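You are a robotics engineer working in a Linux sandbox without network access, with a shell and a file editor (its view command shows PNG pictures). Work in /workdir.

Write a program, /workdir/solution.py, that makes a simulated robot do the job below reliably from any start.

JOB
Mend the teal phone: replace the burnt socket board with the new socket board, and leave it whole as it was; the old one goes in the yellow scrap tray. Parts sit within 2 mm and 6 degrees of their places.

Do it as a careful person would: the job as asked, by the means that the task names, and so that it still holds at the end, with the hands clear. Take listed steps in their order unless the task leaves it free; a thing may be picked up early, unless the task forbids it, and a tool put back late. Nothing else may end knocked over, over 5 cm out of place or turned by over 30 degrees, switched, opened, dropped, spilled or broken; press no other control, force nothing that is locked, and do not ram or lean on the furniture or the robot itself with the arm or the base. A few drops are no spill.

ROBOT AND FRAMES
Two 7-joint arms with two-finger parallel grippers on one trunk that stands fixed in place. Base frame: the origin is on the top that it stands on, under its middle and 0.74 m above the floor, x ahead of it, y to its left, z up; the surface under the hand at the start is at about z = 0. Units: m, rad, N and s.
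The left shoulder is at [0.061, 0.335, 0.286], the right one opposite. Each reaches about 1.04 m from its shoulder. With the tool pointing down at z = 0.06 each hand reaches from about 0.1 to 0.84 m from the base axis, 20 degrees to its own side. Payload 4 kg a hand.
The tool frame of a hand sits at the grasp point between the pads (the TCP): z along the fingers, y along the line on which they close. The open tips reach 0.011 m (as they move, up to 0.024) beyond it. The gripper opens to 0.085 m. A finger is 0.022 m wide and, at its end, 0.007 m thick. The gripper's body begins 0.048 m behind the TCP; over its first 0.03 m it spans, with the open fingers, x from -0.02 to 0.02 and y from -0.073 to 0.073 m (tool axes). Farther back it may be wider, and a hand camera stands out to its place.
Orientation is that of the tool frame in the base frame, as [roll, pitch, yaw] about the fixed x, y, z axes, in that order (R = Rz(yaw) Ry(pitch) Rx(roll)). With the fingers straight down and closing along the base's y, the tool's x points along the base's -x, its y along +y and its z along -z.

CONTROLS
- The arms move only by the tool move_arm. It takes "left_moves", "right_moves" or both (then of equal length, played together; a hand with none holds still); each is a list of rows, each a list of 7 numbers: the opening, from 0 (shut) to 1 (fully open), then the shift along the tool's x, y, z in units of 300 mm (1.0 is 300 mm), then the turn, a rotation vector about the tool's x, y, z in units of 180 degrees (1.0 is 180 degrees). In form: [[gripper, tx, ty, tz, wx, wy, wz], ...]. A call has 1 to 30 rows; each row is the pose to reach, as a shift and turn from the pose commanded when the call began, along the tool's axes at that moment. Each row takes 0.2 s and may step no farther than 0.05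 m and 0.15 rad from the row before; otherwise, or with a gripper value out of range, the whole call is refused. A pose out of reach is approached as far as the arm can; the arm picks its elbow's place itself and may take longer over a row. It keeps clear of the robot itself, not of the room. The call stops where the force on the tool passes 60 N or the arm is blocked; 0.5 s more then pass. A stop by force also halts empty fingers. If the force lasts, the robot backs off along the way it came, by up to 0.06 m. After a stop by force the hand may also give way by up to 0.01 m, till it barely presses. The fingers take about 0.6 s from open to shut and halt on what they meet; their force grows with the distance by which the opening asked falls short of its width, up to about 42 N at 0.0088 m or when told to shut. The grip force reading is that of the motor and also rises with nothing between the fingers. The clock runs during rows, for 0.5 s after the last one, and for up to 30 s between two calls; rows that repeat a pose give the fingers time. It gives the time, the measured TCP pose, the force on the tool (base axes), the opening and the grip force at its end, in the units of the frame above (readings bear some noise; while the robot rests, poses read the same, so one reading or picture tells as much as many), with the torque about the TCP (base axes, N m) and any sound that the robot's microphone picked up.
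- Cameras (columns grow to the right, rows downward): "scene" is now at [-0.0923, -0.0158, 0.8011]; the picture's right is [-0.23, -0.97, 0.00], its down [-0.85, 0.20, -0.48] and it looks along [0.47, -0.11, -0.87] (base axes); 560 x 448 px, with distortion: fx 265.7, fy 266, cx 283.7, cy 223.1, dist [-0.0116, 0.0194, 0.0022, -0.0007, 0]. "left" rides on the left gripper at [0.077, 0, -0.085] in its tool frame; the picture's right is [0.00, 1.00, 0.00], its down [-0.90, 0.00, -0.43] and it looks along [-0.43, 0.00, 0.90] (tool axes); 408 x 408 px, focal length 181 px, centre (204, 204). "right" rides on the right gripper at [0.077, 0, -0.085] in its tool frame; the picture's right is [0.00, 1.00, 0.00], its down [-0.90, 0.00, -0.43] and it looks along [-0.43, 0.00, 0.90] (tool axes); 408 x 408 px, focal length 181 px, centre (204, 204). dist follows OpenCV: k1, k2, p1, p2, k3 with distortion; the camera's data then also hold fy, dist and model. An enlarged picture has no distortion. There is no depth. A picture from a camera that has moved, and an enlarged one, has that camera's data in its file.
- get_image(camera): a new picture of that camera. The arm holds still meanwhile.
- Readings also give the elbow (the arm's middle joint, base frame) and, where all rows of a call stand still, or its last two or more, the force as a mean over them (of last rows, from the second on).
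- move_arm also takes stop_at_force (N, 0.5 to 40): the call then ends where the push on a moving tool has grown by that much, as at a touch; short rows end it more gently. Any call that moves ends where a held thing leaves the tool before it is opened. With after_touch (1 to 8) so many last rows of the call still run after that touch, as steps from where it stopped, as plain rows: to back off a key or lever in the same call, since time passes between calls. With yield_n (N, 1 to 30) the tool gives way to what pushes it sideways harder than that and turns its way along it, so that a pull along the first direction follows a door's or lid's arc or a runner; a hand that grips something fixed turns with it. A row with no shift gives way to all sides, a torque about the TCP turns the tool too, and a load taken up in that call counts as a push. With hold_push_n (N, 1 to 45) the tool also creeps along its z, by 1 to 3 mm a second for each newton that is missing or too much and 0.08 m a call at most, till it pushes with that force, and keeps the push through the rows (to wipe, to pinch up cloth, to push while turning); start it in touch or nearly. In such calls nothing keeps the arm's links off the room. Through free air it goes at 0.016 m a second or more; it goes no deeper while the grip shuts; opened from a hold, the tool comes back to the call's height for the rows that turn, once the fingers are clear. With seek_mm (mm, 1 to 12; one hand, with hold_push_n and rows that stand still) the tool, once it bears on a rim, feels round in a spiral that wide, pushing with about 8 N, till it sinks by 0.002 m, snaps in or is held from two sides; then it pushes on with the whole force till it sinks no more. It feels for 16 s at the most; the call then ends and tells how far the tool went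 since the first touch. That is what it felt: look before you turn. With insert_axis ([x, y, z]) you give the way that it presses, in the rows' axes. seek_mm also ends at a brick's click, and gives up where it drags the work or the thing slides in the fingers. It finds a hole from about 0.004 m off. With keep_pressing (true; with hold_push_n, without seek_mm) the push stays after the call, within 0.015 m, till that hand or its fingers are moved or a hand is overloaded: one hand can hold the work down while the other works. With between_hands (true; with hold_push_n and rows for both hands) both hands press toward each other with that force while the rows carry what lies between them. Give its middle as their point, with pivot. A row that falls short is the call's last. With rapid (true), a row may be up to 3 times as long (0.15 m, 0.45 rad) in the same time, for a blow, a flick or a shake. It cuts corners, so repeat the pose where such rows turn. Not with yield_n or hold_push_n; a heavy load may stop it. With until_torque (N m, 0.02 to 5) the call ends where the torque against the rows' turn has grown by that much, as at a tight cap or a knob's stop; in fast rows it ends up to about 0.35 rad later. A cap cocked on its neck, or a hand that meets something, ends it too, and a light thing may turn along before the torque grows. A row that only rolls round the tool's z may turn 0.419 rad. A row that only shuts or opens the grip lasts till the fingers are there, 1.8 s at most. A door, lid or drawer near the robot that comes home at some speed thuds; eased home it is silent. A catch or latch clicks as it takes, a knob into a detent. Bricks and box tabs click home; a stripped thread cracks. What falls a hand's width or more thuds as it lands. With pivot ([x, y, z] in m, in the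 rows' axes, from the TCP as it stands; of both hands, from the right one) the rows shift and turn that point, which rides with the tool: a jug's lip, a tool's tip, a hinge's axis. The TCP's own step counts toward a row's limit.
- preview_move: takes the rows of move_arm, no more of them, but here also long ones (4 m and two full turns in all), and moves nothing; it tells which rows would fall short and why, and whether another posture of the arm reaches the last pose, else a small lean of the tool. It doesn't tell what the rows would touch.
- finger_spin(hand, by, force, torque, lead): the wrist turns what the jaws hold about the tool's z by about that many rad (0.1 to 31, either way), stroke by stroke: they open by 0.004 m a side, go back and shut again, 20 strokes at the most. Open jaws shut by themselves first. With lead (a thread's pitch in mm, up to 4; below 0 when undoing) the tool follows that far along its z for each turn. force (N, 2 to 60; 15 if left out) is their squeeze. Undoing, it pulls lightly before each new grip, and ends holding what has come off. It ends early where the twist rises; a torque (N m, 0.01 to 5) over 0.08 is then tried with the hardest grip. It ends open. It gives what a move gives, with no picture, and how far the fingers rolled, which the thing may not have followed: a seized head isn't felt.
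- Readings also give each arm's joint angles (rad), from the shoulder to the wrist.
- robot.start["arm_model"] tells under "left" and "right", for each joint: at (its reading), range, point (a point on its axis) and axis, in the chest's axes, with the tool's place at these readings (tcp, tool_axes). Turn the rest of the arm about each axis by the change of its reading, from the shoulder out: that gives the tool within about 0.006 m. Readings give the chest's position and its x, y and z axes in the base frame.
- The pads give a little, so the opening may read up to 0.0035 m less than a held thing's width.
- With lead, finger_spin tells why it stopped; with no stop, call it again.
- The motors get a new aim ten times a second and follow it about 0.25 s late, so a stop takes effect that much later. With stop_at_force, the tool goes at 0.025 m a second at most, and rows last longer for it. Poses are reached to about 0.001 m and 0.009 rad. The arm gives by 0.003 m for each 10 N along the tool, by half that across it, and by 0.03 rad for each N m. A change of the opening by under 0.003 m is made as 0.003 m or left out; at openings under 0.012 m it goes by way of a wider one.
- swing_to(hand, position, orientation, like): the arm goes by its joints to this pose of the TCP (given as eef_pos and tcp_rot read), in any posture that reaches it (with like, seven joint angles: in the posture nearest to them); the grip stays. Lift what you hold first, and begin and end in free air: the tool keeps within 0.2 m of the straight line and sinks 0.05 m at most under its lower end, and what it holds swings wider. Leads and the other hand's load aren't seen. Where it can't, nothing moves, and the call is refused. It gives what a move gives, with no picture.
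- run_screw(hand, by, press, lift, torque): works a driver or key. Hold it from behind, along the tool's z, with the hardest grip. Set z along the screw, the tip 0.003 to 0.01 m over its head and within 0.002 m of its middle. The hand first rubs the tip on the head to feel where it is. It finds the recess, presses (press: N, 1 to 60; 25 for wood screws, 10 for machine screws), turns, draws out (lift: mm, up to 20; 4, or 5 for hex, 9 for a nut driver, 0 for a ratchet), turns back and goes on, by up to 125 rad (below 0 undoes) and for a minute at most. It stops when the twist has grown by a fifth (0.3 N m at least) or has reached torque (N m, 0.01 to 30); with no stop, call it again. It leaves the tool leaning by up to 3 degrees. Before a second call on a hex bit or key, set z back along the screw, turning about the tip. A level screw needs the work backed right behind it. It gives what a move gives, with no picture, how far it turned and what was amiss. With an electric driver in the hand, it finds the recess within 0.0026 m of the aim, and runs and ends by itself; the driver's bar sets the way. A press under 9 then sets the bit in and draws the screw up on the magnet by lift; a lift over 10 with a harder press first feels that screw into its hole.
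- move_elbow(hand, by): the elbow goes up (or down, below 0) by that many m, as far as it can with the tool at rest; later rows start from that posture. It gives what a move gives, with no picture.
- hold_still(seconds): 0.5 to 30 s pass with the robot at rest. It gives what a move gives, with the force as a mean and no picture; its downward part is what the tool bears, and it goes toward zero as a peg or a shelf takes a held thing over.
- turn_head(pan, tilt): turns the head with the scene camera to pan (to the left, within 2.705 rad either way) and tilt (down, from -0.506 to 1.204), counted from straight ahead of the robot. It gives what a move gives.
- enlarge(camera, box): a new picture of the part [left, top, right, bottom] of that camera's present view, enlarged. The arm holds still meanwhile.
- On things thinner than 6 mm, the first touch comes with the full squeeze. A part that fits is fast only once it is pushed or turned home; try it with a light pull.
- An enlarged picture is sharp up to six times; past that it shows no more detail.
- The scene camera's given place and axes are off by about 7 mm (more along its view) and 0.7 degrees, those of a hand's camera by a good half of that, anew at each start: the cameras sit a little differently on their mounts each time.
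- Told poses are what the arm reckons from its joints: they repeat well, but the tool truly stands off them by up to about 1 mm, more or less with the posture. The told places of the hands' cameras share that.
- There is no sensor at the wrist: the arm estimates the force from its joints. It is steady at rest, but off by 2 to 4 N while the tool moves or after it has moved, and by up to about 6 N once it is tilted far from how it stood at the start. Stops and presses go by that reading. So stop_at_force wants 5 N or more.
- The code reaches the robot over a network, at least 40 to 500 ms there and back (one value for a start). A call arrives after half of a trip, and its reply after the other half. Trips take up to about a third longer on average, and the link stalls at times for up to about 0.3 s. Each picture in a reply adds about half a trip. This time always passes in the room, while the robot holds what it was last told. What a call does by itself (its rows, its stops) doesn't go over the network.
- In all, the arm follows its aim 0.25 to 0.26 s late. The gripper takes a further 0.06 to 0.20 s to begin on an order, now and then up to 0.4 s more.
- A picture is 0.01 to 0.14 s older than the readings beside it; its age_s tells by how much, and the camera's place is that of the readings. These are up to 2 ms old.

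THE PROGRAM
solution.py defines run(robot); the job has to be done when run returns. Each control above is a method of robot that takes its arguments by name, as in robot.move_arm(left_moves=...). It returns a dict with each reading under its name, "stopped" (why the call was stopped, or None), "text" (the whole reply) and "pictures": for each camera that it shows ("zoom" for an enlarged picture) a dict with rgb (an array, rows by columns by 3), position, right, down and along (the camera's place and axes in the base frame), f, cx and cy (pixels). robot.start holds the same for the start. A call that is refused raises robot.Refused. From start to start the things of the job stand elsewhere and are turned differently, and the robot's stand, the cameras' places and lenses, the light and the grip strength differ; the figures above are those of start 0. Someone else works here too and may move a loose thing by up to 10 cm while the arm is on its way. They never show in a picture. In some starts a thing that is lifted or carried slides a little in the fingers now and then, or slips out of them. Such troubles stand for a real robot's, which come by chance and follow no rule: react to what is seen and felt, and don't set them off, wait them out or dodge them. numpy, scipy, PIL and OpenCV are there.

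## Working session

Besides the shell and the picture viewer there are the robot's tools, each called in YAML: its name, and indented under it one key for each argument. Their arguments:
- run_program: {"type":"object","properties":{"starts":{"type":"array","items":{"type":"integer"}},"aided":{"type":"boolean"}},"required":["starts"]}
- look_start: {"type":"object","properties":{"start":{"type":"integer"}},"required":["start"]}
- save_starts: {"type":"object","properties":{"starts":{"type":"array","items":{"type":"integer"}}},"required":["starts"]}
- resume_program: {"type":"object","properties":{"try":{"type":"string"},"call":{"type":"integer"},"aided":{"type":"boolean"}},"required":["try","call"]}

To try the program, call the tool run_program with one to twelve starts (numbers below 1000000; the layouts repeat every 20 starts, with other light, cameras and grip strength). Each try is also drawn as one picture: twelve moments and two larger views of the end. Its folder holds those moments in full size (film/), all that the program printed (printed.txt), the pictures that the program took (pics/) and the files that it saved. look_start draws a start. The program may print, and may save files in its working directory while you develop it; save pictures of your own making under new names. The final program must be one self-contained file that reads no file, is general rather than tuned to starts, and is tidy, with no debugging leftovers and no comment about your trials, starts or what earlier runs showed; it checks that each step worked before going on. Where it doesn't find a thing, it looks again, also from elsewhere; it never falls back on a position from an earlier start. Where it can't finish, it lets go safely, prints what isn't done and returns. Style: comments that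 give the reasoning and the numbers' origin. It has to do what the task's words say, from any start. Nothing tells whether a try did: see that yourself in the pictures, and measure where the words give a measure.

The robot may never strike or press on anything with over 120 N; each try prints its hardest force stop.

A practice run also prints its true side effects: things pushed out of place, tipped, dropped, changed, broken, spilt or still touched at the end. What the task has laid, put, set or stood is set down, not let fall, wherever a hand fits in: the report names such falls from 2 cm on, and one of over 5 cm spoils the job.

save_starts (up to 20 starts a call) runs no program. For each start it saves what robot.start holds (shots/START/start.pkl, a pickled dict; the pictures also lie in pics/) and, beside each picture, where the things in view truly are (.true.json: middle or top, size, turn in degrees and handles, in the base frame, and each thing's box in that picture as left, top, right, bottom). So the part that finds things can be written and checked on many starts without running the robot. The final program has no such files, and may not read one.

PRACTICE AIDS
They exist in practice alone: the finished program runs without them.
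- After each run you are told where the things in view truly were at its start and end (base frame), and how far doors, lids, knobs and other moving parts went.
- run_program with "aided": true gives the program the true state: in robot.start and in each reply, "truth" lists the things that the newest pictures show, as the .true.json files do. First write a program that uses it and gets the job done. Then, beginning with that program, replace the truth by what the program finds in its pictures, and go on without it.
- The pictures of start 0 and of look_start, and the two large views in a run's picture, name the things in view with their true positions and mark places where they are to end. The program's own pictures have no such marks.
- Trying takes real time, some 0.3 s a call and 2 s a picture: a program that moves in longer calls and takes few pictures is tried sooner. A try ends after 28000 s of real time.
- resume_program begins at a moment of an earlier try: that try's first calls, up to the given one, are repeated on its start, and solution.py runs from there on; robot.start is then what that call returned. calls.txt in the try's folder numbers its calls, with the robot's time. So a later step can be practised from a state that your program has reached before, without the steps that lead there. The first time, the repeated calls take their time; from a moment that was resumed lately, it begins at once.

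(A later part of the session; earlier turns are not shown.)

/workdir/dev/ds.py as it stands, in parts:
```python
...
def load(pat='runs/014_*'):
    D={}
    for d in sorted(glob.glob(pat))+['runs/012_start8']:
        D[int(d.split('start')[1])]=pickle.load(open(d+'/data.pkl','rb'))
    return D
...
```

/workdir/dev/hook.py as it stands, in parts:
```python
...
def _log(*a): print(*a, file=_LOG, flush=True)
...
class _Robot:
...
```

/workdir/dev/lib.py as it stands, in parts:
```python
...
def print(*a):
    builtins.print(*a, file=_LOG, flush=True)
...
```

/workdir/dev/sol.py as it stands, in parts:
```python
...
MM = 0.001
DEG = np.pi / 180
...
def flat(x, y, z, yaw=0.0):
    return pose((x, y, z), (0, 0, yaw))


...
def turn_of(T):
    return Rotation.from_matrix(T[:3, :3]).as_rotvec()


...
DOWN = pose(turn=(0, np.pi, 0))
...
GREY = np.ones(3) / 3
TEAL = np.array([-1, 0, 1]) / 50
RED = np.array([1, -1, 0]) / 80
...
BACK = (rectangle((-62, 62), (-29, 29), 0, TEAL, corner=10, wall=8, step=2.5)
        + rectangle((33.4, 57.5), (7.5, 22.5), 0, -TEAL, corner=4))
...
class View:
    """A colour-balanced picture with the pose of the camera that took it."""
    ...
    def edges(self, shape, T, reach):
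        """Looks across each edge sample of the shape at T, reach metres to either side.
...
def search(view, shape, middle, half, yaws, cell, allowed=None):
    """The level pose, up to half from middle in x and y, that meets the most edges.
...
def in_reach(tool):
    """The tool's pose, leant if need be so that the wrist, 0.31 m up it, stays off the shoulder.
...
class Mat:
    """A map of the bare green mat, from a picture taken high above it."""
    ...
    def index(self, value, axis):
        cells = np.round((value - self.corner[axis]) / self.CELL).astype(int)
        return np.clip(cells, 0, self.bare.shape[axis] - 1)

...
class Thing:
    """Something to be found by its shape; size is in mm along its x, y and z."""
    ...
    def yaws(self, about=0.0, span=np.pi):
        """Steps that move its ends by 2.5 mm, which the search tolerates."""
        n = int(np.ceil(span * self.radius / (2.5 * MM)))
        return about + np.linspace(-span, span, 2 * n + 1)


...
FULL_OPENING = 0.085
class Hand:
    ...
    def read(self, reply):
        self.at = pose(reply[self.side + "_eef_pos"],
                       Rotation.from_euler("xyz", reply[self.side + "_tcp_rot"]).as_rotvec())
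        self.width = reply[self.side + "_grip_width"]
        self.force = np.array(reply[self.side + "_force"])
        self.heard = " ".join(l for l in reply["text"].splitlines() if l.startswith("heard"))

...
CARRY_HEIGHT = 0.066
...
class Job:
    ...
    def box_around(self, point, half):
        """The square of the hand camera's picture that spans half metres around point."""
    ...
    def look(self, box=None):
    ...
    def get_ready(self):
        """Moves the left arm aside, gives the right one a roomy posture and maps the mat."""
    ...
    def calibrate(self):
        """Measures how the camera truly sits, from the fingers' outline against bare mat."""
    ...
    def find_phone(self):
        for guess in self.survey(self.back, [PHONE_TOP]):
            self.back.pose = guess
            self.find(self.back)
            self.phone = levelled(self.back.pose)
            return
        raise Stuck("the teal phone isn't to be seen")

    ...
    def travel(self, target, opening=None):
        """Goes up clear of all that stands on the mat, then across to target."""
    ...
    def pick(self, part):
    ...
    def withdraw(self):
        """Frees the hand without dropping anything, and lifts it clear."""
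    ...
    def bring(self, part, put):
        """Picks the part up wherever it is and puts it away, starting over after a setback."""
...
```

View /workdir/runs/020_start13/film.png

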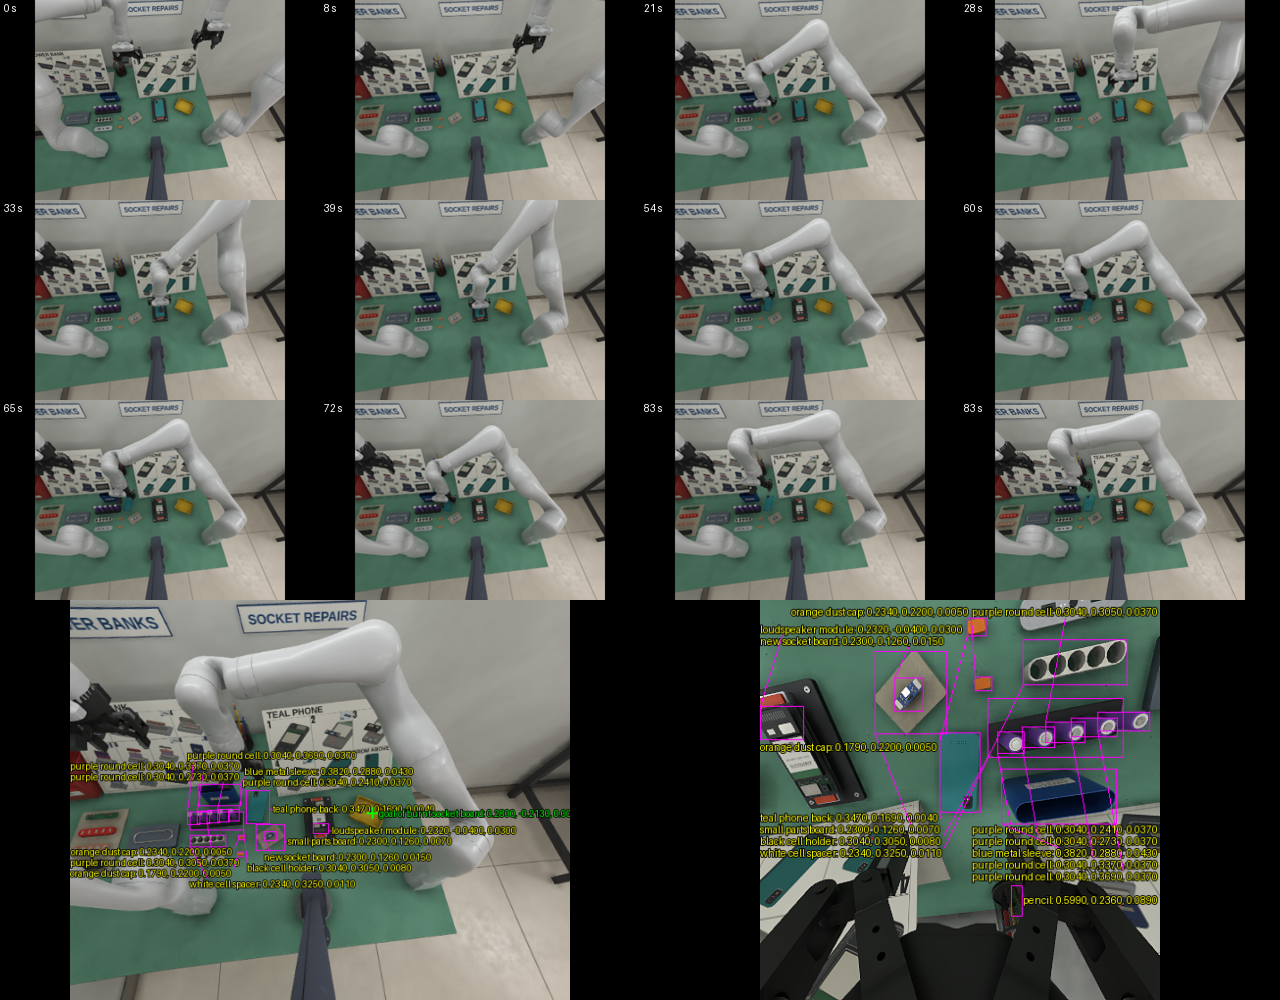

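```bash
cd /workdir && grep -n '!!!!' runs/020_start3/log.txt | head -3; n=$(grep -n '!!!!' runs/020_start3/log.txt | head -1 | cut -d: -f1); sed -n "$((n-14)),$((n+32))p" runs/020_start3/log.txt | cut -c1-200; echo; echo START5;  n=$(grep -n '!!!!' runs/020_start5/log.txt | head -1 | cut -d: -f1); sed -n "$((n-8)),$((n+95))p" runs/020_start5/log.txt | cut -c1-150
```

```text
158:!!!! the loudspeaker slipped out of the fingers
208:!!!! the loudspeaker isn't to be seen
258:!!!! the loudspeaker isn't to be seen
    search spot<find<pick 1.00 [232.85  78.91   5.8    0.     0.    -0.08]
    fit spot<find<pick q1.00 [233.02  79.04   6.02   0.     0.01  -0.13] d [-0.13  0.52  0.22  0.    0.01 -0.05]
    fit settled<pick<bring q1.00 [232.92  79.04   6.24   0.     0.    -0.13] d [-0.11  0.   -0.03  0.    0.   -0.  ]
89 t139 pick<bring<run [234.6  77.8  30.7] [-0.1 -0.1 -0. ] F [ 1.2 -1.   2.8] w53.9 g0
90 t141 lower<pick<bring [235.3  77.7  23.5] [-0.1 -0.1  0.1] F [ 0.4 -0.7  2.8] w53.9 g0
91 t142 fingers<pick<bring [235.4  77.7  23.8] [-0.1 -0.2 -0.4] F [-0.7  0.1  2.6] w46.1 g32
92 PIC check_grip<check_grip<pick [134, 165, 268, 299]
    search check_grip<check_grip<pick 0.96 [233.52  77.54   6.24   0.     0.    -0.13]
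    fit check_grip<check_grip<pick q1.00 [233.3   77.79   6.2    0.06  -0.31  -0.39] d [ 0.38 -1.25 -0.05  0.06 -0.31 -0.25]
    fit check_grip<check_grip<pick q1.00 [233.31  77.79   6.18   0.06  -0.32  -0.4 ] d [-0.21  0.25 -0.06  0.06 -0.32 -0.26]
    hold off nominal [-0.67  0.11 -0.12  0.15 -0.08 -0.01]
93 t146 pick<bring<run [234.5  78.   35.5] [-0.1 -0.2 -0.4] F [ 1.  -0.4  0.2] w46.1 g32
94 t147 travel<insert<fit_in [234.9  78.7  66.2] [-0.1 -0.2 -0.4] F [-1.3 -2.1 -1. ] w46.1 g33
95 t149 travel<insert<fit_in [233.4 -28.3  66.2] [ 0.1 -0.2 -0. ] F [-0.6  0.2  0.5] w33.9 g0 stopped in row 5 (right hand): the held thing left the tool; the commanded pose is now the measured one
!!!! the loudspeaker slipped out of the fingers
96 t149 withdraw<withdraw<bring [233.1 -28.6  75.1] [ 0.1 -0.2 -0. ] F [-1.  -0.8 -1.3] w33.9 g0
97 t150 travel<view_of<find [233.  -28.5  75. ] [ 0.  -0.2  0.1] F [-0.9 -0.7 -1.3] w53.9 g0
98 PIC view_of<find<pick [151, 155, 249, 253]
    search spot<find<pick 0.25 [223.98 -36.16   6.     0.     0.    -5.03]
    fit spot<find<pick q0.14 [231.71 -27.36   4.99  -0.02   0.01   6.88] d [ 0.43  0.81 -1.01 -0.02  0.01  6.91]
    fit spot<find<pick q0.19 [224.17 -36.06   5.19   0.     0.    -5.75] d [ 0.18  0.12 -0.81  0.    0.   -0.72]
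    search scan<find<pick 0.32 [223.28 -47.16   8.     0.     0.    -5.14]
    search scan<find<pick 0.30 [218.28 -47.16  19.     0.     0.    -5.14]
    search scan<find<pick 0.34 [ 208.28  -38.16   35.     -0.     -0.   -180.  ]
99 t153 travel<survey<find [289.6 -59.6 269.9] [ 0.2 -0.3  0.1] F [-1.2 -1.3 -0.8] w84.7 g0
100 PIC survey<find<pick None
101 PIC survey<find<pick [0, 0, 228, 228]
102 PIC survey<find<pick [180, 0, 408, 228]
    search scan<survey<find 0.32 [212.   -29.     8.     0.     0.    97.71]
    search scan<survey<find 0.32 [212. -45.  19.   0.   0.   0.]
    search scan<survey<find 0.30 [ 211.    -40.     35.     -0.     -0.   -174.86]
    search scan<survey<find 0.32 [212.   -29.     8.     0.     0.    97.71]
    search scan<survey<find 0.33 [212. -45.  19.   0.   0.   0.]
    search scan<survey<find 0.31 [ 211.    -34.     35.     -0.     -0.   -174.86]
103 t162 travel<survey<find [219.6   0.1 269.7] [ 0.  -0.3 -0. ] F [ 2.1 -1.3  1.8] w84.7 g0
104 PIC survey<find<pick None
105 PIC survey<find<pick [0, 0, 228, 228]
106 PIC survey<find<pick [180, 0, 408, 228]
    search scan<survey<find 0.35 [215.   -33.     8.     0.     0.    87.43]
    search scan<survey<find 0.34 [213.   -32.    19.     0.     0.    87.43]
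    search scan<survey<find 0.34 [212.   -31.    35.    -0.    -0.   -92.57]
    search scan<survey<find 0.34 [237. 301.   8.   0.   0.   0.]
    search scan<survey<find 0.38 [ 234.  306.   19.   -0.   -0. -180.]
    search scan<survey<find 0.39 [229. 296.  35.   0.   0.   0.]
107 t172 travel<survey<find [ 320.  -200.6  269.5] [ 0.2 -0.2  0.1] F [-0.2  0.2  0.8] w84.7 g0
108 PIC survey<find<pick None
109 PIC survey<find<pick [0, 0, 228, 228]

START5
    fit check_seated<fit_in<bring q1.00 [232.09 -39.9   33.1   -0.28   0.13   0.24] d [-0.02 -0.02  0.1  -0.28  0.13  0.27]
114 t162 travel<view_of<find [305.8 107.7  73.7] [-0.4  0.2  0. ] F [ 1.1 -4.6  0.9] w72.1 g0
115 PIC view_of<find<pick [114, 119, 302, 307]
    search spot<find<pick 0.70 [306.2  106.56   8.37   0.     0.    -0.2 ]
    fit spot<find<pick q1.00 [306.5  106.61   7.65  -0.12   0.51  -0.1 ] d [ 0.   -0.25 -0.72 -0.12  0.51  0.1 ]
    fit settled<pick<bring q0.91 [305.72 106.58   7.96  -0.     0.01  -0.15] d [-0.78 -0.03 -0.04 -0.    0.01 -0.05]
116 t165 pick<bring<run [304.9 106.8  27.4] [-0.1  0.  -0. ] F [ 0.7 -2.6  3.7] w72.1 g0
117 t166 lower<pick<bring [305.2 107.4  22.7] [ 0. -0. -0.] F [-1.3 -3.9  5.8] w72.4 g1
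!!!! the fingers met something above the phone back
118 t167 fingers<withdraw<withdraw [305.1 106.6  20.9] [-0.2  0.1  0. ] F [ 0.5 -2.8  2. ] w80.5 g0
119 t169 withdraw<withdraw<bring [305.7 106.6  75.2] [-0.1  0.1  0. ] F [ 2.5 -1.2 -0.4] w80.5 g0
120 t170 travel<view_of<find [305.6 106.7  75. ] [-0.1  0.1  0. ] F [ 2.6 -1.2 -0.2] w72.4 g0
121 PIC view_of<find<pick [115, 119, 301, 305]
    search spot<find<pick 0.06 [316.62 120.98   7.96   0.     0.    -0.15]
    fit spot<find<pick q0.00 [305.72 106.58   7.96  -0.     0.01  -0.15] d [0. 0. 0. 0. 0. 0.]
    fit spot<find<pick q0.08 [316.63 121.54   8.11   0.     0.    -0.99] d [ 0.01  0.56  0.16  0.    0.   -0.84]
    search scan<find<pick 0.12 [334.16 145.68  10.     0.     0.   169.66]
    search scan<find<pick 0.12 [331.12 144.16  21.     0.     0.   171.72]
    search scan<find<pick 0.14 [ 329.6   145.68   37.     -0.     -0.   -180.  ]
122 t173 travel<survey<find [290.2 -59.3 269.3] [-0.1 -0.   0. ] F [ 1.3 -1.6  1.1] w85.3 g0
123 PIC survey<find<pick None
    search scan<survey<find 0.44 [335.08 173.63  10.     0.     0.    -4.14]
    search scan<survey<find 0.38 [329.   166.02  21.     0.     0.    -4.14]
    search scan<survey<find 0.33 [208.84 237.51  37.     0.     0.   -78.62]
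124 t178 travel<survey<find [220.1   0.4 269.9] [-0.3 -0.   0.4] F [ 2.  -2.1  0.4] w85.3 g0
125 PIC survey<find<pick None
    search scan<survey<find 0.34 [205.79 257.29  10.     0.     0.   -72.41]
    search scan<survey<find 0.34 [204.27 251.2   21.     0.     0.   -74.48]
    search scan<survey<find 0.33 [196.67 158.42  37.     0.     0.    97.24]
126 t182 travel<survey<find [ 321.  -198.9  270.1] [-0.1  0.1  0.5] F [ 1.5 -2.4  1.3] w85.3 g0
127 PIC survey<find<pick None
    search scan<survey<find 0.30 [236.21 -72.78  10.     0.     0.   113.79]
    search scan<survey<find 0.30 [237.74 -69.74  21.     0.     0.   113.79]
    search scan<survey<find 0.28 [239.26 -75.82  37.     0.     0.   113.79]
128 t188 travel<survey<find [298.8 101.2 268.4] [-0.4  0.1  0.5] F [ 1.8 -3.2  1. ] w85.3 g0
129 PIC survey<find<pick None
    search scan<survey<find 0.45 [335.08 175.15  10.     0.     0.    -4.14]
    search scan<survey<find 0.40 [330.52 172.11  21.     0.     0.    -4.14]
    search scan<survey<find 0.34 [204.27 167.54  37.     0.     0.    99.31]
!!!! the phone back isn't to be seen
130 t191 withdraw<withdraw<bring [300.1 100.7 269.2] [-0.1 -0.   0.5] F [ 0.9 -5.4  2.1] w85.3 g0
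131 t193 travel<view_of<find [304.4 107.2  73.2] [-0.2  0.1  0.2] F [ 1.8 -2.3  2.1] w72.4 g0
132 PIC view_of<find<pick [114, 120, 302, 308]
    search spot<find<pick 0.05 [317.32 120.98   7.96   0.     0.    -0.15]
    fit spot<find<pick q0.00 [305.72 106.58   7.96  -0.     0.01  -0.15] d [0. 0. 0. 0. 0. 0.]
    fit spot<find<pick q0.08 [317.39 119.67   7.67  -0.    -0.     2.73] d [ 0.08 -1.31 -0.28 -0.   -0.    2.88]
    search scan<find<pick 0.12 [331.12 133.51  10.     0.     0.   -14.48]
    search scan<find<pick 0.13 [331.12 144.16  21.     0.     0.   171.72]
    search scan<find<pick 0.13 [ 329.6   145.68   37.     -0.     -0.   -180.  ]
133 t196 travel<survey<find [289.8 -59.2 269.8] [-0.  -0.   0.1] F [ 0.9 -1.6 -0.9] w85.3 g0
134 PIC survey<find<pick None
    search scan<survey<find 0.43 [333.56 173.63  10.     0.     0.    -4.14]
    search scan<survey<find 0.36 [329.   166.02  21.     0.     0.    -4.14]
    search scan<survey<find 0.34 [202.75 153.86  37.     0.     0.    99.31]
135 t199 travel<survey<find [220.1   0.4 269.7] [-0.4 -0.   0.1] F [ 2.8 -3.3  2.2] w85.3 g0
136 PIC survey<find<pick None
    search scan<survey<find 0.34 [208.84 258.81  10.     0.     0.   -78.62]
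    search scan<survey<find 0.34 [205.79 252.72  21.     0.     0.   -78.62]
    search scan<survey<find 0.33 [196.67 158.42  37.     0.     0.    97.24]
137 t204 travel<survey<find [ 321.2 -199.4  269.9] [0.  0.2 0.2] F [2.5 0.1 1.6] w85.3 g0
138 PIC survey<find<pick None
    search scan<survey<find 0.30 [236.21 -72.78  10.     0.     0.   113.79]
    search scan<survey<find 0.30 [237.74 -69.74  21.     0.     0.   113.79]
    search scan<survey<find 0.30 [345.73 -98.64  37.     0.     0.    82.76]
139 t210 travel<survey<find [300.2  99.6 270.2] [-0.2  0.1  0.1] F [ 1.6 -3.7  2.9] w85.3 g0
140 PIC survey<find<pick None
    search scan<survey<find 0.45 [335.08 175.15  10.     0.     0.    -4.14]
    search scan<survey<find 0.41 [329.   172.11  21.     0.     0.    -4.14]
    search scan<survey<find 0.34 [204.27 167.54  37.     0.     0.    99.31]
!!!! the phone back isn't to be seen
141 t214 withdraw<withdraw<bring [299.7 101.1 268.8] [-0.2  0.1  0.1] F [-0.2 -3.7  2. ] w85.3 g0
142 t216 travel<view_of<find [305.2 106.6  74.1] [-0.3  0.1  0.1] F [ 0.9 -2.3  2.9] w72.4 g0
143 PIC view_of<find<pick [114, 119, 302, 307]
    search spot<find<pick 0.05 [316.62 120.98   7.96   0.     0.    -0.15]
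    fit spot<find<pick q0.00 [305.72 106.58   7.96  -0.     0.01  -0.15] d [0. 0. 0. 0. 0. 0.]
    fit spot<find<pick q0.09 [316.62 120.95   7.95  -0.    -0.     0.06] d [-0.   -0.04 -0.01 -0.   -0.    0.21]
    search scan<find<pick 0.12 [331.12 133.51  10.     0.     0.   -14.48]
    search scan<find<pick 0.12 [331.12 144.16  21.     0.     0.   171.72]
    search scan<find<pick 0.13 [328.08 144.16  37.     0.     0.   177.93]
144 t219 travel<survey<find [290.  -59.5 270.2] [ 0.  -0.1  0.1] F [ 2.4 -2.2  2.1] w85.3 g0
145 PIC survey<find<pick None
    search scan<survey<find 0.43 [333.56 173.63  10.     0.     0.    -4.14]
    search scan<survey<find 0.37 [329.   166.02  21.     0.     0.    -4.14]
    search scan<survey<find 0.34 [202.75 153.86  37.     0.     0.    99.31]
146 t222 travel<survey<find [219.7   0.5 269.5] [-0.4 -0.   0. ] F [ 1.2 -2.8  2.3] w85.3 g0
147 PIC survey<find<pick None
    search scan<survey<find 0.34 [208.84 260.33  10.     0.     0.   -78.62]
    search scan<survey<find 0.34 [205.79 252.72  21.     0.     0.   -78.62]
    search scan<survey<find 0.33 [195.15 158.42  37.     0.     0.    97.24]
148 t227 travel<survey<find [ 321.  -199.8  270.1] [0.  0.2 0.1] F [0.9 0.6 0. ] w85.3 g0
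149 PIC survey<find<pick None
    search scan<survey<find 0.30 [234.69 -72.78  10.     0.     0.   113.79]
    search scan<survey<find 0.30 [236.21 -69.74  21.     0.     0.   113.79]
    search scan<survey<find 0.29 [347.25 -98.64  37.     0.     0.    84.83]
150 t233 travel<survey<find [299.9 100.7 269.4] [-0.2  0.1  0.1] F [ 1.6 -3.9  1.4] w85.3 g0
151 PIC survey<find<pick None
    search scan<survey<find 0.47 [335.08 175.15  10.     0.     0.    -4.14]
    search scan<survey<find 0.43 [329.   172.11  21.     0.     0.    -4.14]
    search scan<survey<find 0.36 [321.39 167.54  37.     0.     0.    -4.14]
    fit scan<survey<find q0.84 [336.31 175.76   6.12  -0.04   0.16  -2.29] d [ 1.18  0.7  -3.88 -0.05  0.16  1.85]
152 t237 travel<view_of<find [336.  176.   73.6] [-0.2  0.2 -1.9] F [ 3.2 -3.3  1. ] w72.4 g0
153 PIC view_of<find<pick [115, 119, 301, 305]
    search spot<find<pick 0.75 [337.41 175.46   6.12   0.     0.    -2.29]
    fit spot<find<pick q1.00 [336.9  175.27   7.68  -0.12   0.62  -2.48] d [ 0.61 -0.47  1.57 -0.09  0.46 -0.2 ]
```

```bash
cd /workdir && cat > dev/pv.py <<'E'
"""pv.py out.png run cols size n1 n2 ... : montage of the views with these call numbers"""
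import sys,pickle,cv2,numpy as np
out,run,cols,size=sys.argv[1],sys.argv[2],int(sys.argv[3]),int(sys.argv[4])
P={p['n']:p for p in pickle.load(open(f'runs/{run}/views.pkl','rb'))}
ims=[]
for n in sys.argv[5:]:
    p=P[int(n)]; im=cv2.resize(p['rgb'],(size,size),interpolation=cv2.INTER_CUBIC)[...,::-1].copy()
    cv2.putText(im,f"{n} {p['who'][:22]}",(4,14),0,0.45,(0,255,255),1); ims.append(im)
while len(ims)%cols: ims.append(np.zeros_like(ims[0]))
cv2.imwrite(out,np.vstack([np.hstack(ims[i:i+cols]) for i in range(0,len(ims),cols)]))
E
grep PIC runs/020_start3/log.txt | cut -c1-60 | sed -n 24,36p
```

```text
92 PIC check_grip<check_grip<pick [134, 165, 268, 299]
98 PIC view_of<find<pick [151, 155, 249, 253]
100 PIC survey<find<pick None
101 PIC survey<find<pick [0, 0, 228, 228]
102 PIC survey<find<pick [180, 0, 408, 228]
104 PIC survey<find<pick None
105 PIC survey<find<pick [0, 0, 228, 228]
106 PIC survey<find<pick [180, 0, 408, 228]
108 PIC survey<find<pick None
109 PIC survey<find<pick [0, 0, 228, 228]
110 PIC survey<find<pick [180, 0, 408, 228]
112 PIC survey<find<pick None
113 PIC survey<find<pick [0, 0, 228, 228]
```

```bash
cd /workdir && python3 dev/pv.py pics/a.png 020_start3 3 450 98 100 102 && python3 dev/pv.py pics/b.png 020_start5 3 450 115 123 129 && python3 -c "
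import cv2,numpy as np
cv2.imwrite('pics/a.png',np.vstack([cv2.imread('pics/a.png'),cv2.imread('pics/b.png')]))"
```

```text
(no output)
```

View /workdir/pics/a.png

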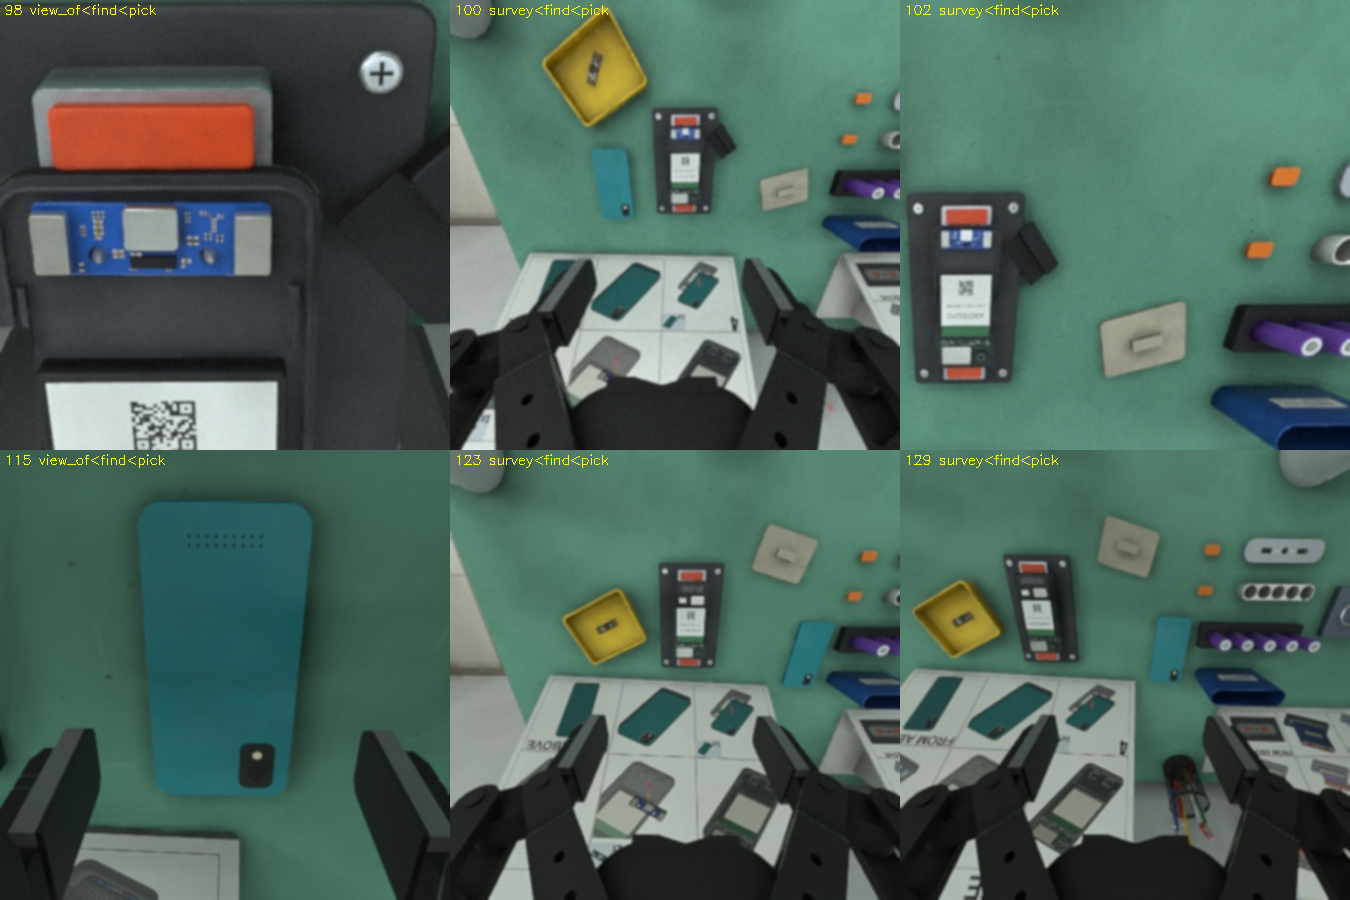

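```bash
cd /workdir && cat > dev/lv.py <<'E'
import pickle,sys
from sol import *
import sol
np.set_printoptions(precision=2,suppress=True,linewidth=200)
def six(T): return np.r_[T[:3,3]/MM,turn_of(T)/DEG]
def load(run):
    out={}
    for p in pickle.load(open(f'runs/{run}/views.pkl','rb')):
        v=View.__new__(View); v.rgb=p['rgb'].astype(np.float32); v.camera=p['camera']; v.f=p['f']; v.centre=p['centre']; v.clear=p['clear'].astype(np.float32); v.p=p
        out[p['n']]=v
    return out
def overlay(v,pairs,k=2,gain=1.0):
    im=cv2.resize(np.clip(v.rgb*gain,0,255).astype(np.uint8),None,fx=k,fy=k,interpolation=cv2.INTER_CUBIC)[...,::-1].copy()
    for shape,T in pairs:
        pts,pix,nor,off,h,sc=v.edges(shape,T,1*MM)
        for p,hh in zip(pix,h):
            c=(128,128,128) if np.isnan(hh) else (0,255,0) if hh>0.25 else (0,0,255)
            cv2.circle(im,tuple(np.round((p+0.5)*k-0.5).astype(int).tolist()),1,c,-1)
    return im
E
export PYTHONPATH=dev:$PYTHONPATH; python3 - <<'E'
from lv import *
V=load('020_start5'); v=V[129]
T=flat(0.3369,0.1753,0.0077,-2.48*DEG)
pts,pix,nor,off,h,sc=v.edges(BACK,T,2*MM); print(h.round(1),sc)
t=Thing('b',BACK,(124,58,8))
for z in (0.008,0.010):
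  for cell in (1.52*MM,):
    print(z,search(v,BACK,(0.337,0.175,z),0.03,t.yaws(0,10*DEG),cell)[0], search(v,BACK,(0.337,0.175,z),0.03,[-2.48*DEG],cell)[0])
m=Mat(v); 
im=np.dstack([m.bare*255,m.extent*np.uint8(128),m.extent*np.uint8(128)]).astype(np.uint8)
cv2.circle(im,(int(m.index(0.175,1)),int(m.index(0.337,0))),2,(0,0,255),-1)
a=overlay(v,[(BACK,T)],2)
cv2.imwrite('pics/a.png',np.hstack([a[:460],cv2.resize(im,None,fx=2,fy=2,interpolation=0)]))
E
```

```text
[0.7 0.7 0.7 0.7 0.7 0.7 0.7 0.7 0.7 0.8 0.8 0.8 0.8 0.8 0.8 0.8 0.8 0.8 0.8 0.8 0.7 0.7 0.7 0.7 0.6 0.5 0.4 0.3 0.3 0.3 0.7 0.7 0.7 0.6 0.7 0.6 0.7 0.7 0.7 0.7 0.7 0.7 0.7 0.7 0.7 0.7 0.7 0.8 0.8
 0.8 0.8 0.8 0.8 0.8 0.8 0.8 0.8 0.8 0.8 0.8 0.8 0.8 0.7 0.7 0.7 0.7 0.8 0.8 0.7 0.7 0.8 0.8 0.8 0.8 0.8 0.8 0.8 0.8 0.8 0.8 0.8 0.8 0.8 0.8 0.8 0.8 0.9 0.9 0.9 0.9 0.9 0.9 0.8 0.8 0.8 0.8 0.8 0.8
 0.8 0.8 0.8 0.8 0.8 0.8 0.8 0.8 0.7 0.7 0.6 0.6 0.6 0.6 0.6 0.6 1.1 1.2 1.2 1.2 1.2 1.1 1.  0.  0.  0.  0.  0.  0.  0.  1.2 1.2 1.2 1.2 1.2 1.2 1.1 1.1 1.1 1.1 1.  1.  1.  0.9 0.8 0.7 1.  1.  1.1
 1.1 1.1 1.1 1.  1.  1.  1.  0.9 0.9 0.9 0.8 0.8 0.7] 493.95523568563505
0.008 0.451625 0.456
0.01 0.446 0.444125
```

View /workdir/pics/a.png

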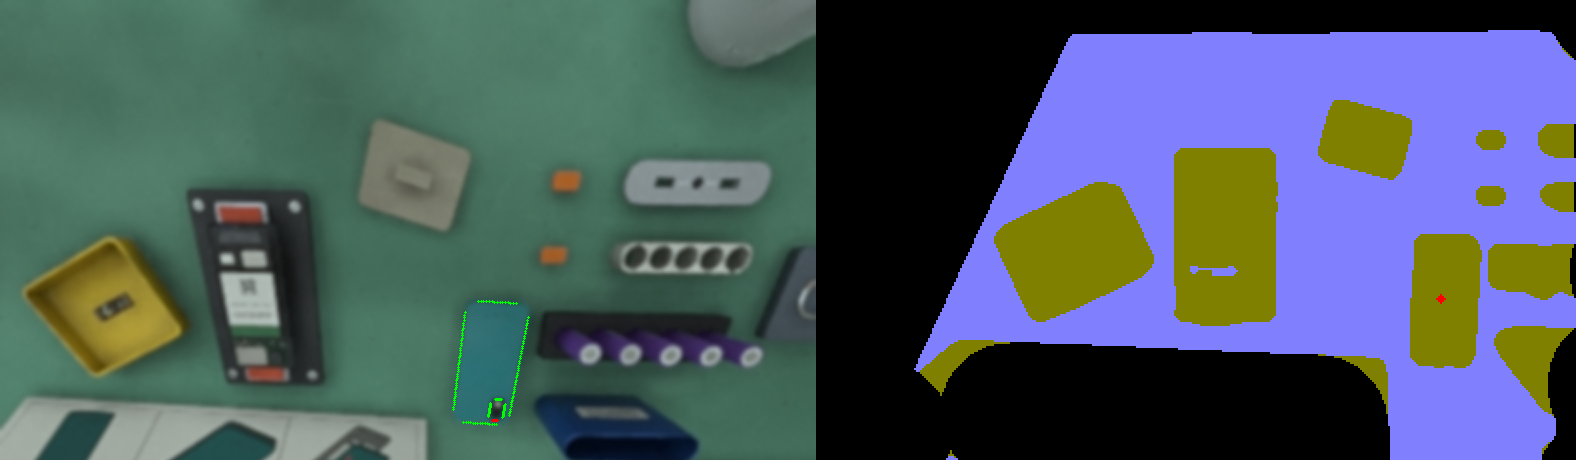

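```bash
cd /workdir && python3 - <<'E'
s=open('dev/sol.py').read()
def rep(a,b,n=1):
    global s
    assert s.count(a)==n,(s.count(a),a)
    s=s.replace(a,b)
rep("TEAL = np.array([-1, 0, 1]) / 50","TEAL = np.array([-1, 0, 1]) / 35")
open('dev/sol.py','w').write(s)
E
cat > dev/r2.py <<'E'

def run(robot):
    robot=_Robot(robot)
    job=Job(robot); hand=job.hand
    rng=np.random.default_rng(int(abs(robot.start['right_eef_pos'][0])*1e5))
    names={job.back:'phone back',job.speaker:'loudspeaker',job.burnt:'burnt',job.new:'new socket'}
    T=[]
    def truth(part):
        for k in range(2):
            r=robot._r.get_image(camera=('right','scene')[k])
            for t in r['truth']:
                if names[part] in t['name'] and 'centre' in t: return t
    try:
        job.get_ready(); job.calibrate(); job.find_phone()
        py=job.phone[1,3]; px=job.phone[0,3]
        for part in (job.back,job.speaker,job.burnt,job.new):
            if part.pose is None and part is not job.new: part.pose=job.phone@part.seat
            for k in range(1 if part is job.back else 4):
                try: job.pick(part)
                except Setback as e:
                    _log('RES pick failed',part.name,e); job.withdraw(); break
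                side=1 if part is job.new or rng.random()<0.7 else -1
                if part is job.burnt: side=-1
                d=rng.uniform(0.015,0.075)
                x=(job.phone@part.seat)[0,3]
                inward=part is job.new or (rng.random()<0.5 and part is not job.burnt)
                y0=py+side*(d+0.05 if inward else d-0.05); sg=-side if inward else side
                try: job.travel(flat(x,y0,CARRY_HEIGHT)@DOWN)
                except Setback as e: _log('RES real slip',e)
                rows=[[(hand.opening if i<1 else part.width+0.02)/FULL_OPENING,0,sg*0.025*(i+1)/0.3,0,0,0,0] for i in range(4)]
                hand.read(robot.move_arm(right_moves=rows)); hand.aim=hand.at; job.held=None; hand.opening=part.width+0.02
                job.travel(flat(x,py+side*d,0.09)@DOWN,0.07)
                t=truth(part)
                if t is None: _log('RES unseen',part.name); break
                c=np.array(t['centre'])
                job.travel(in_reach(flat(c[0],c[1],0.08)@DOWN),0.07)
                job.look(job.box_around(c,part.radius+0.035))
                _log('RES',robot.n,part.name,'in' if inward else 'out','d%.0f'%(d*1000),'rel',((c-(px,py,0))*1000).round(0),'yaw',t['yaw'],'tilt',t['tilt'],{k:v for k,v in t.items() if k not in('name','centre','yaw','tilt','box')})
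                T.append((robot.n,part.name,t))
                if t['tilt']>4: break
                part.pose=flat(c[0],c[1],c[2]+part.size[2]/2,np.radians(t['yaw']+90))
                if abs(c[1]-py)>0.06 and (k==3 or part is job.back): break
            else:
                continue
            if abs(c[1]-py)<0.03 and part is not job.new:
                try: job.bring(part,job.park)
                except Stuck: return
    except (Setback,Stuck) as e: _log('RES stop',e)
    finally:
        _pk.dump(_PICS, open('views.pkl', 'wb')); _pk.dump(T,open('truths.pkl','wb'))
E
cat dev/sol.py dev/hook.py dev/r2.py > solution.py
```

```text
(no output)
```

run_program:
  starts: [6,8,10,12,14,18]
  aided: true

```text
start 6: the program ran to its end; ended at 121 s after 103 calls; force stops 0; side effects: none; picture: runs/021_start6/film.png
truly, at the start (base frame, m): new socket board middle [0.164, 0.06, 0.015], turned -80.0 degrees; teal phone back middle [0.274, -0.04, 0.031], turned -90.0 degrees; yellow scrap tray top [0.292, -0.238, 0.004], turned -83.0 degrees; pencil middle [0.599, 0.236, 0.089], turned -9.0 degrees; pen middle [0.613, 0.208, 0.075], turned 49.0 degrees; pen middle [0.639, 0.204, 0.075], turned 111.0 degrees; pencil middle [0.662, 0.225, 0.089], turned 170.0 degrees; marker pen middle [0.627, 0.247, 0.072], turned 37.0 degrees; pen middle [0.649, 0.252, 0.075], turned -132.0 degrees; pot of pens middle [0.63, 0.231, 0.049], turned -70.0 degrees; leaflet middle [0.554, -0.165, 0.133], turned -89.0 degrees; yellow scrap tray middle [0.292, -0.238, 0.011], turned -83.0 degrees; blue metal sleeve middle [0.381, 0.285, 0.043], turned -90.0 degrees; purple round cell middle [0.304, 0.241, 0.037], turned -90.0 degrees; purple round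 cell middle [0.304, 0.273, 0.037], turned -90.0 degrees; purple round cell middle [0.304, 0.305, 0.037], turned -90.0 degrees
truly, at the end (base frame, m): new socket board middle [0.235, 0.015, 0.008], turned -96.0 degrees; loudspeaker module middle [0.245, 0.075, 0.003], turned -89.0 degrees; teal phone back middle [0.285, -0.116, 0.008], turned -100.0 degrees; burnt socket board middle [0.201, -0.098, 0.006], turned -95.0 degrees; yellow scrap tray top [0.292, -0.238, 0.004], turned -83.0 degrees; small parts board middle [0.164, 0.06, 0.007], turned -80.0 degrees; orange dust cap middle [0.234, 0.22, 0.005], turned -90.0 degrees; orange dust cap middle [0.179, 0.22, 0.005], turned -90.0 degrees; purple round cell middle [0.304, 0.241, 0.037], turned -90.0 degrees; yellow scrap tray middle [0.292, -0.238, 0.011], turned -83.0 degrees; purple round cell middle [0.304, 0.273, 0.037], turned -90.0 degrees; purple round cell middle [0.304, 0.305, 0.037], turned -90.0 degrees; black cell holder middle [0.304, 0.305, 0.008], turned -90.0 degrees; blue metal sleeve middle [0.381, 0.285, 0.043], turned -90.0 degrees; white cell spacer middle [0.234, 0.325, 0.011], turned -90.0 degrees; purple round cell middle [0.304, 0.369, 0.037], turned -90.0 degrees

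start 8: the program ran to its end; ended at 90 s after 83 calls; force stops 0; side effects: none; picture: runs/021_start8/film.png
truly, at the start (base frame, m): new socket board middle [0.28, 0.093, 0.015], turned -83.0 degrees; teal phone back middle [0.324, -0.09, 0.031], turned -90.0 degrees; yellow scrap tray top [0.147, -0.094, 0.004], turned -107.0 degrees; leaflet middle [0.566, -0.181, 0.133], turned -89.0 degrees; purple round cell middle [0.354, 0.191, 0.037], turned -90.0 degrees; purple round cell middle [0.354, 0.223, 0.037], turned -90.0 degrees; blue metal sleeve middle [0.431, 0.235, 0.043], turned -90.0 degrees; small parts board middle [0.28, 0.093, 0.007], turned -83.0 degrees; purple round cell middle [0.354, 0.255, 0.037], turned -90.0 degrees; orange dust cap middle [0.284, 0.17, 0.005], turned -90.0 degrees; purple round cell middle [0.354, 0.287, 0.037], turned -90.0 degrees; orange dust cap middle [0.229, 0.17, 0.005], turned -90.0 degrees; black cell holder middle [0.354, 0.255, 0.008], turned -90.0 degrees; purple round cell middle [0.354, 0.319, 0.037], turned -90.0 degrees; pencil middle [0.649, 0.186, 0.089], turned -9.0 degrees; white cell spacer middle [0.284, 0.275, 0.011], turned -90.0 degrees
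truly, at the end (base frame, m): new socket board middle [0.273, -0.033, 0.007], turned -111.0 degrees; loudspeaker module middle [0.305, -0.17, 0.003], turned -80.0 degrees; teal phone back middle [0.346, 0.005, 0.004], turned -85.0 degrees; burnt socket board middle [0.267, -0.145, 0.007], turned -125.0 degrees; yellow scrap tray top [0.147, -0.094, 0.004], turned -107.0 degrees; small parts board middle [0.28, 0.093, 0.007], turned -83.0 degrees; yellow scrap tray middle [0.147, -0.094, 0.011], turned -107.0 degrees; orange dust cap middle [0.284, 0.17, 0.005], turned -90.0 degrees; orange dust cap middle [0.229, 0.17, 0.005], turned -90.0 degrees; purple round cell middle [0.354, 0.191, 0.037], turned -90.0 degrees; purple round cell middle [0.354, 0.223, 0.037], turned -90.0 degrees; purple round cell middle [0.354, 0.255, 0.037], turned -90.0 degrees; black cell holder middle [0.354, 0.255, 0.008], turned -90.0 degrees; blue metal sleeve middle [0.431, 0.235, 0.043], turned -90.0 degrees; white cell spacer middle [0.284, 0.275, 0.011], turned -90.0 degrees; grey top cap middle [0.229, 0.275, 0.004], turned -90.0 degrees

start 10: the program ran to its end; ended at 177 s after 105 calls; force stops 0; side effects: none; picture: runs/021_start10/film.png
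truly, at the start (base frame, m): new socket board middle [0.38, 0.12, 0.015], turned -68.0 degrees; teal phone back middle [0.324, -0.04, 0.031], turned -90.0 degrees; yellow scrap tray top [0.172, 0.02, 0.004], turned 73.0 degrees; pencil middle [0.649, 0.236, 0.089], turned -9.0 degrees; leaflet middle [0.55, -0.143, 0.133], turned -88.0 degrees; pen middle [0.663, 0.208, 0.075], turned 49.0 degrees; blue metal sleeve middle [0.431, 0.285, 0.043], turned -90.0 degrees; pen middle [0.689, 0.204, 0.075], turned 111.0 degrees; marker pen middle [0.677, 0.247, 0.072], turned 37.0 degrees; pencil middle [0.712, 0.225, 0.089], turned 170.0 degrees; pen middle [0.699, 0.252, 0.075], turned -132.0 degrees; purple round cell middle [0.354, 0.241, 0.037], turned -90.0 degrees; purple round cell middle [0.354, 0.273, 0.037], turned -90.0 degrees; pot of pens middle [0.68, 0.231, 0.049], turned -70.0 degrees; purple round cell middle [0.354, 0.305, 0.037], turned -90.0 degrees; purple round cell middle [0.354, 0.337, 0.037], turned -90.0 degrees
truly, at the end (base frame, m): new socket board middle [0.27, 0.02, 0.007], turned -103.0 degrees; loudspeaker module middle [0.282, -0.04, 0.03], turned -90.0 degrees; teal phone back middle [0.324, -0.08, 0.02], turned -90.0 degrees; burnt socket board middle [0.273, -0.04, 0.03], turned -90.0 degrees; yellow scrap tray top [0.172, 0.02, 0.004], turned 73.0 degrees; yellow scrap tray middle [0.172, 0.02, 0.011], turned 73.0 degrees; small parts board middle [0.38, 0.12, 0.007], turned -68.0 degrees; orange dust cap middle [0.284, 0.22, 0.005], turned -90.0 degrees; purple round cell middle [0.354, 0.241, 0.037], turned -90.0 degrees; purple round cell middle [0.354, 0.273, 0.037], turned -90.0 degrees; purple round cell middle [0.354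, 0.305, 0.037], turned -90.0 degrees; black cell holder middle [0.354, 0.305, 0.008], turned -90.0 degrees; white cell spacer middle [0.284, 0.325, 0.011], turned -90.0 degrees; purple round cell middle [0.354, 0.369, 0.037], turned -90.0 degrees; leaflet middle [0.55, -0.143, 0.133], turned -88.0 degrees; grey top cap middle [0.229, 0.325, 0.004], turned -90.0 degrees

start 12: the program ran to its end; ended at 183 s after 108 calls; force stops 0; side effects: none; picture: runs/021_start12/film.png
truly, at the start (base frame, m): new socket board middle [0.324, 0.094, 0.015], turned -65.0 degrees; teal phone back middle [0.324, -0.09, 0.031], turned -90.0 degrees; yellow scrap tray top [0.11, -0.106, 0.004], turned -87.0 degrees; pencil middle [0.649, 0.186, 0.089], turned -9.0 degrees; blue metal sleeve middle [0.431, 0.235, 0.043], turned -90.0 degrees; purple round cell middle [0.354, 0.191, 0.037], turned -90.0 degrees; leaflet middle [0.586, -0.103, 0.133], turned -92.0 degrees; pen middle [0.663, 0.158, 0.075], turned 49.0 degrees; purple round cell middle [0.354, 0.223, 0.037], turned -90.0 degrees; pen middle [0.689, 0.154, 0.075], turned 111.0 degrees; small parts board middle [0.324, 0.094, 0.007], turned -65.0 degrees; purple round cell middle [0.354, 0.255, 0.037], turned -90.0 degrees; pencil middle [0.712, 0.175, 0.089], turned 170.0 degrees; marker pen middle [0.677, 0.197, 0.072], turned 37.0 degrees; pen middle [0.699, 0.202, 0.075], turned -132.0 degrees; purple round cell middle [0.354, 0.287, 0.037], turned -90.0 degrees
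truly, at the end (base frame, m): new socket board middle [0.274, -0.043, 0.01], turned -89.0 degrees; loudspeaker module middle [0.282, -0.09, 0.03], turned -90.0 degrees; teal phone back middle [0.318, -0.134, 0.02], turned -91.0 degrees; burnt socket board middle [0.273, -0.09, 0.03], turned -90.0 degrees; yellow scrap tray top [0.11, -0.106, 0.004], turned -87.0 degrees; small parts board middle [0.324, 0.094, 0.007], turned -65.0 degrees; yellow scrap tray middle [0.11, -0.106, 0.011], turned -87.0 degrees; orange dust cap middle [0.284, 0.17, 0.005], turned -90.0 degrees; orange dust cap middle [0.229, 0.17, 0.005], turned -90.0 degrees; purple round cell middle [0.354, 0.191, 0.037], turned -90.0 degrees; purple round cell middle [0.354, 0.223, 0.037], turned -90.0 degrees; leaflet middle [0.586, -0.103, 0.133], turned -92.0 degrees; purple round cell middle [0.354, 0.255, 0.037], turned -90.0 degrees; black cell holder middle [0.354, 0.255, 0.008], turned -90.0 degrees; white cell spacer middle [0.284, 0.275, 0.011], turned -90.0 degrees; purple round cell middle [0.354, 0.319, 0.037], turned -90.0 degrees

start 14: the program ran to its end; ended at 140 s after 118 calls; force stops 0; side effects: none; picture: runs/021_start14/film.png
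truly, at the start (base frame, m): new socket board middle [0.358, 0.105, 0.015], turned -71.0 degrees; teal phone back middle [0.324, -0.04, 0.031], turned -90.0 degrees; yellow scrap tray top [0.292, -0.2, 0.004], turned -71.0 degrees; leaflet middle [0.61, -0.146, 0.133], turned -89.0 degrees; purple round cell middle [0.354, 0.241, 0.037], turned -90.0 degrees; blue metal sleeve middle [0.431, 0.285, 0.043], turned -90.0 degrees; pencil middle [0.649, 0.236, 0.089], turned -9.0 degrees; purple round cell middle [0.354, 0.273, 0.037], turned -90.0 degrees; small parts board middle [0.358, 0.105, 0.007], turned -71.0 degrees; pen middle [0.663, 0.208, 0.075], turned 49.0 degrees; purple round cell middle [0.354, 0.305, 0.037], turned -90.0 degrees; pen middle [0.689, 0.204, 0.075], turned 111.0 degrees; purple round cell middle [0.354, 0.337, 0.037], turned -90.0 degrees; orange dust cap middle [0.284, 0.22, 0.005], turned -90.0 degrees; marker pen middle [0.677, 0.247, 0.072], turned 37.0 degrees; black cell holder middle [0.354, 0.305, 0.008], turned -90.0 degrees
truly, at the end (base frame, m): new socket board middle [0.277, 0.015, 0.008], turned -126.0 degrees; loudspeaker module middle [0.285, -0.096, 0.018], turned -72.0 degrees; teal phone back middle [0.326, -0.103, 0.009], turned -93.0 degrees; burnt socket board middle [0.242, -0.113, 0.002], turned -137.0 degrees; yellow scrap tray top [0.292, -0.2, 0.004], turned -71.0 degrees; small parts board middle [0.358, 0.105, 0.007], turned -71.0 degrees; orange dust cap middle [0.284, 0.22, 0.005], turned -90.0 degrees; orange dust cap middle [0.229, 0.22, 0.005], turned -90.0 degrees; yellow scrap tray middle [0.292, -0.2, 0.011], turned -71.0 degrees; purple round cell middle [0.354, 0.241, 0.037], turned -90.0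 degrees; purple round cell middle [0.354, 0.273, 0.037], turned -90.0 degrees; purple round cell middle [0.354, 0.305, 0.037], turned -90.0 degrees; black cell holder middle [0.354, 0.305, 0.008], turned -90.0 degrees; blue metal sleeve middle [0.431, 0.285, 0.043], turned -90.0 degrees; purple round cell middle [0.354, 0.369, 0.037], turned -90.0 degrees; white cell spacer middle [0.284, 0.325, 0.011], turned -90.0 degrees

start 18: the program ran to its end; ended at 334 s after 240 calls; force stops 0; side effects: bank sleeve tipped; bank sleeve was pushed out of place; picture: runs/021_start18/film.png
truly, at the start (base frame, m): new socket board middle [0.246, 0.086, 0.015], turned -105.0 degrees; teal phone back middle [0.274, -0.04, 0.031], turned -90.0 degrees; yellow scrap tray top [0.266, -0.213, 0.004], turned -120.0 degrees; pencil middle [0.599, 0.236, 0.089], turned -9.0 degrees; pen middle [0.613, 0.208, 0.075], turned 49.0 degrees; leaflet middle [0.547, -0.108, 0.133], turned -88.0 degrees; pen middle [0.639, 0.204, 0.075], turned 111.0 degrees; blue metal sleeve middle [0.381, 0.285, 0.043], turned -90.0 degrees; pencil middle [0.662, 0.225, 0.089], turned 170.0 degrees; marker pen middle [0.627, 0.247, 0.072], turned 37.0 degrees; purple round cell middle [0.304, 0.241, 0.037], turned -90.0 degrees; purple round cell middle [0.304, 0.273, 0.037], turned -90.0 degrees; pot of pens middle [0.63, 0.231, 0.049], turned -70.0 degrees; purple round cell middle [0.304, 0.305, 0.037], turned -90.0 degrees; small parts board middle [0.246, 0.086, 0.007], turned -105.0 degrees; purple round cell middle [0.304, 0.337, 0.037], turned -90.0 degrees
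truly, at the end (base frame, m): new socket board middle [0.246, 0.086, 0.015], turned -105.0 degrees; loudspeaker module middle [0.216, -0.097, 0.009], turned -71.0 degrees; teal phone back middle [0.284, 0.024, 0.011], turned -85.0 degrees; burnt socket board middle [0.211, -0.045, 0.029], turned -100.0 degrees; yellow scrap tray top [0.266, -0.213, 0.004], turned -120.0 degrees; small parts board middle [0.246, 0.086, 0.007], turned -105.0 degrees; yellow scrap tray middle [0.266, -0.213, 0.011], turned -120.0 degrees; orange dust cap middle [0.234, 0.22, 0.005], turned -90.0 degrees; orange dust cap middle [0.179, 0.22, 0.005], turned -90.0 degrees; purple round cell middle [0.304, 0.241, 0.037], turned -90.0 degrees; purple round cell middle [0.304, 0.369, 0.037], turned -90.0 degrees; purple round cell middle [0.304, 0.337, 0.037], turned -90.0 degrees; purple round cell middle [0.304, 0.305, 0.037], turned -90.0 degrees; leaflet middle [0.547, -0.108, 0.133], turned -88.0 degrees; purple round cell middle [0.304, 0.273, 0.037], turned -90.0 degrees; leaflet middle [0.548, 0.5, 0.133], turned -90.0 degrees
Trying again: the burnt board isn't to be made out in the fingers.
Trying again: the burnt board isn't to be made out in the fingers.
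Trying again: the burnt board isn't to be seen.
Trying again: the burnt board isn't to be seen.
Trying again: the arm didn't get to its place.
Trying again: the arm didn't get to its place.
Trying again: the burnt board isn't to be made out in the fingers.
Trying again: the burnt board isn't to be made out in the fingers.
```

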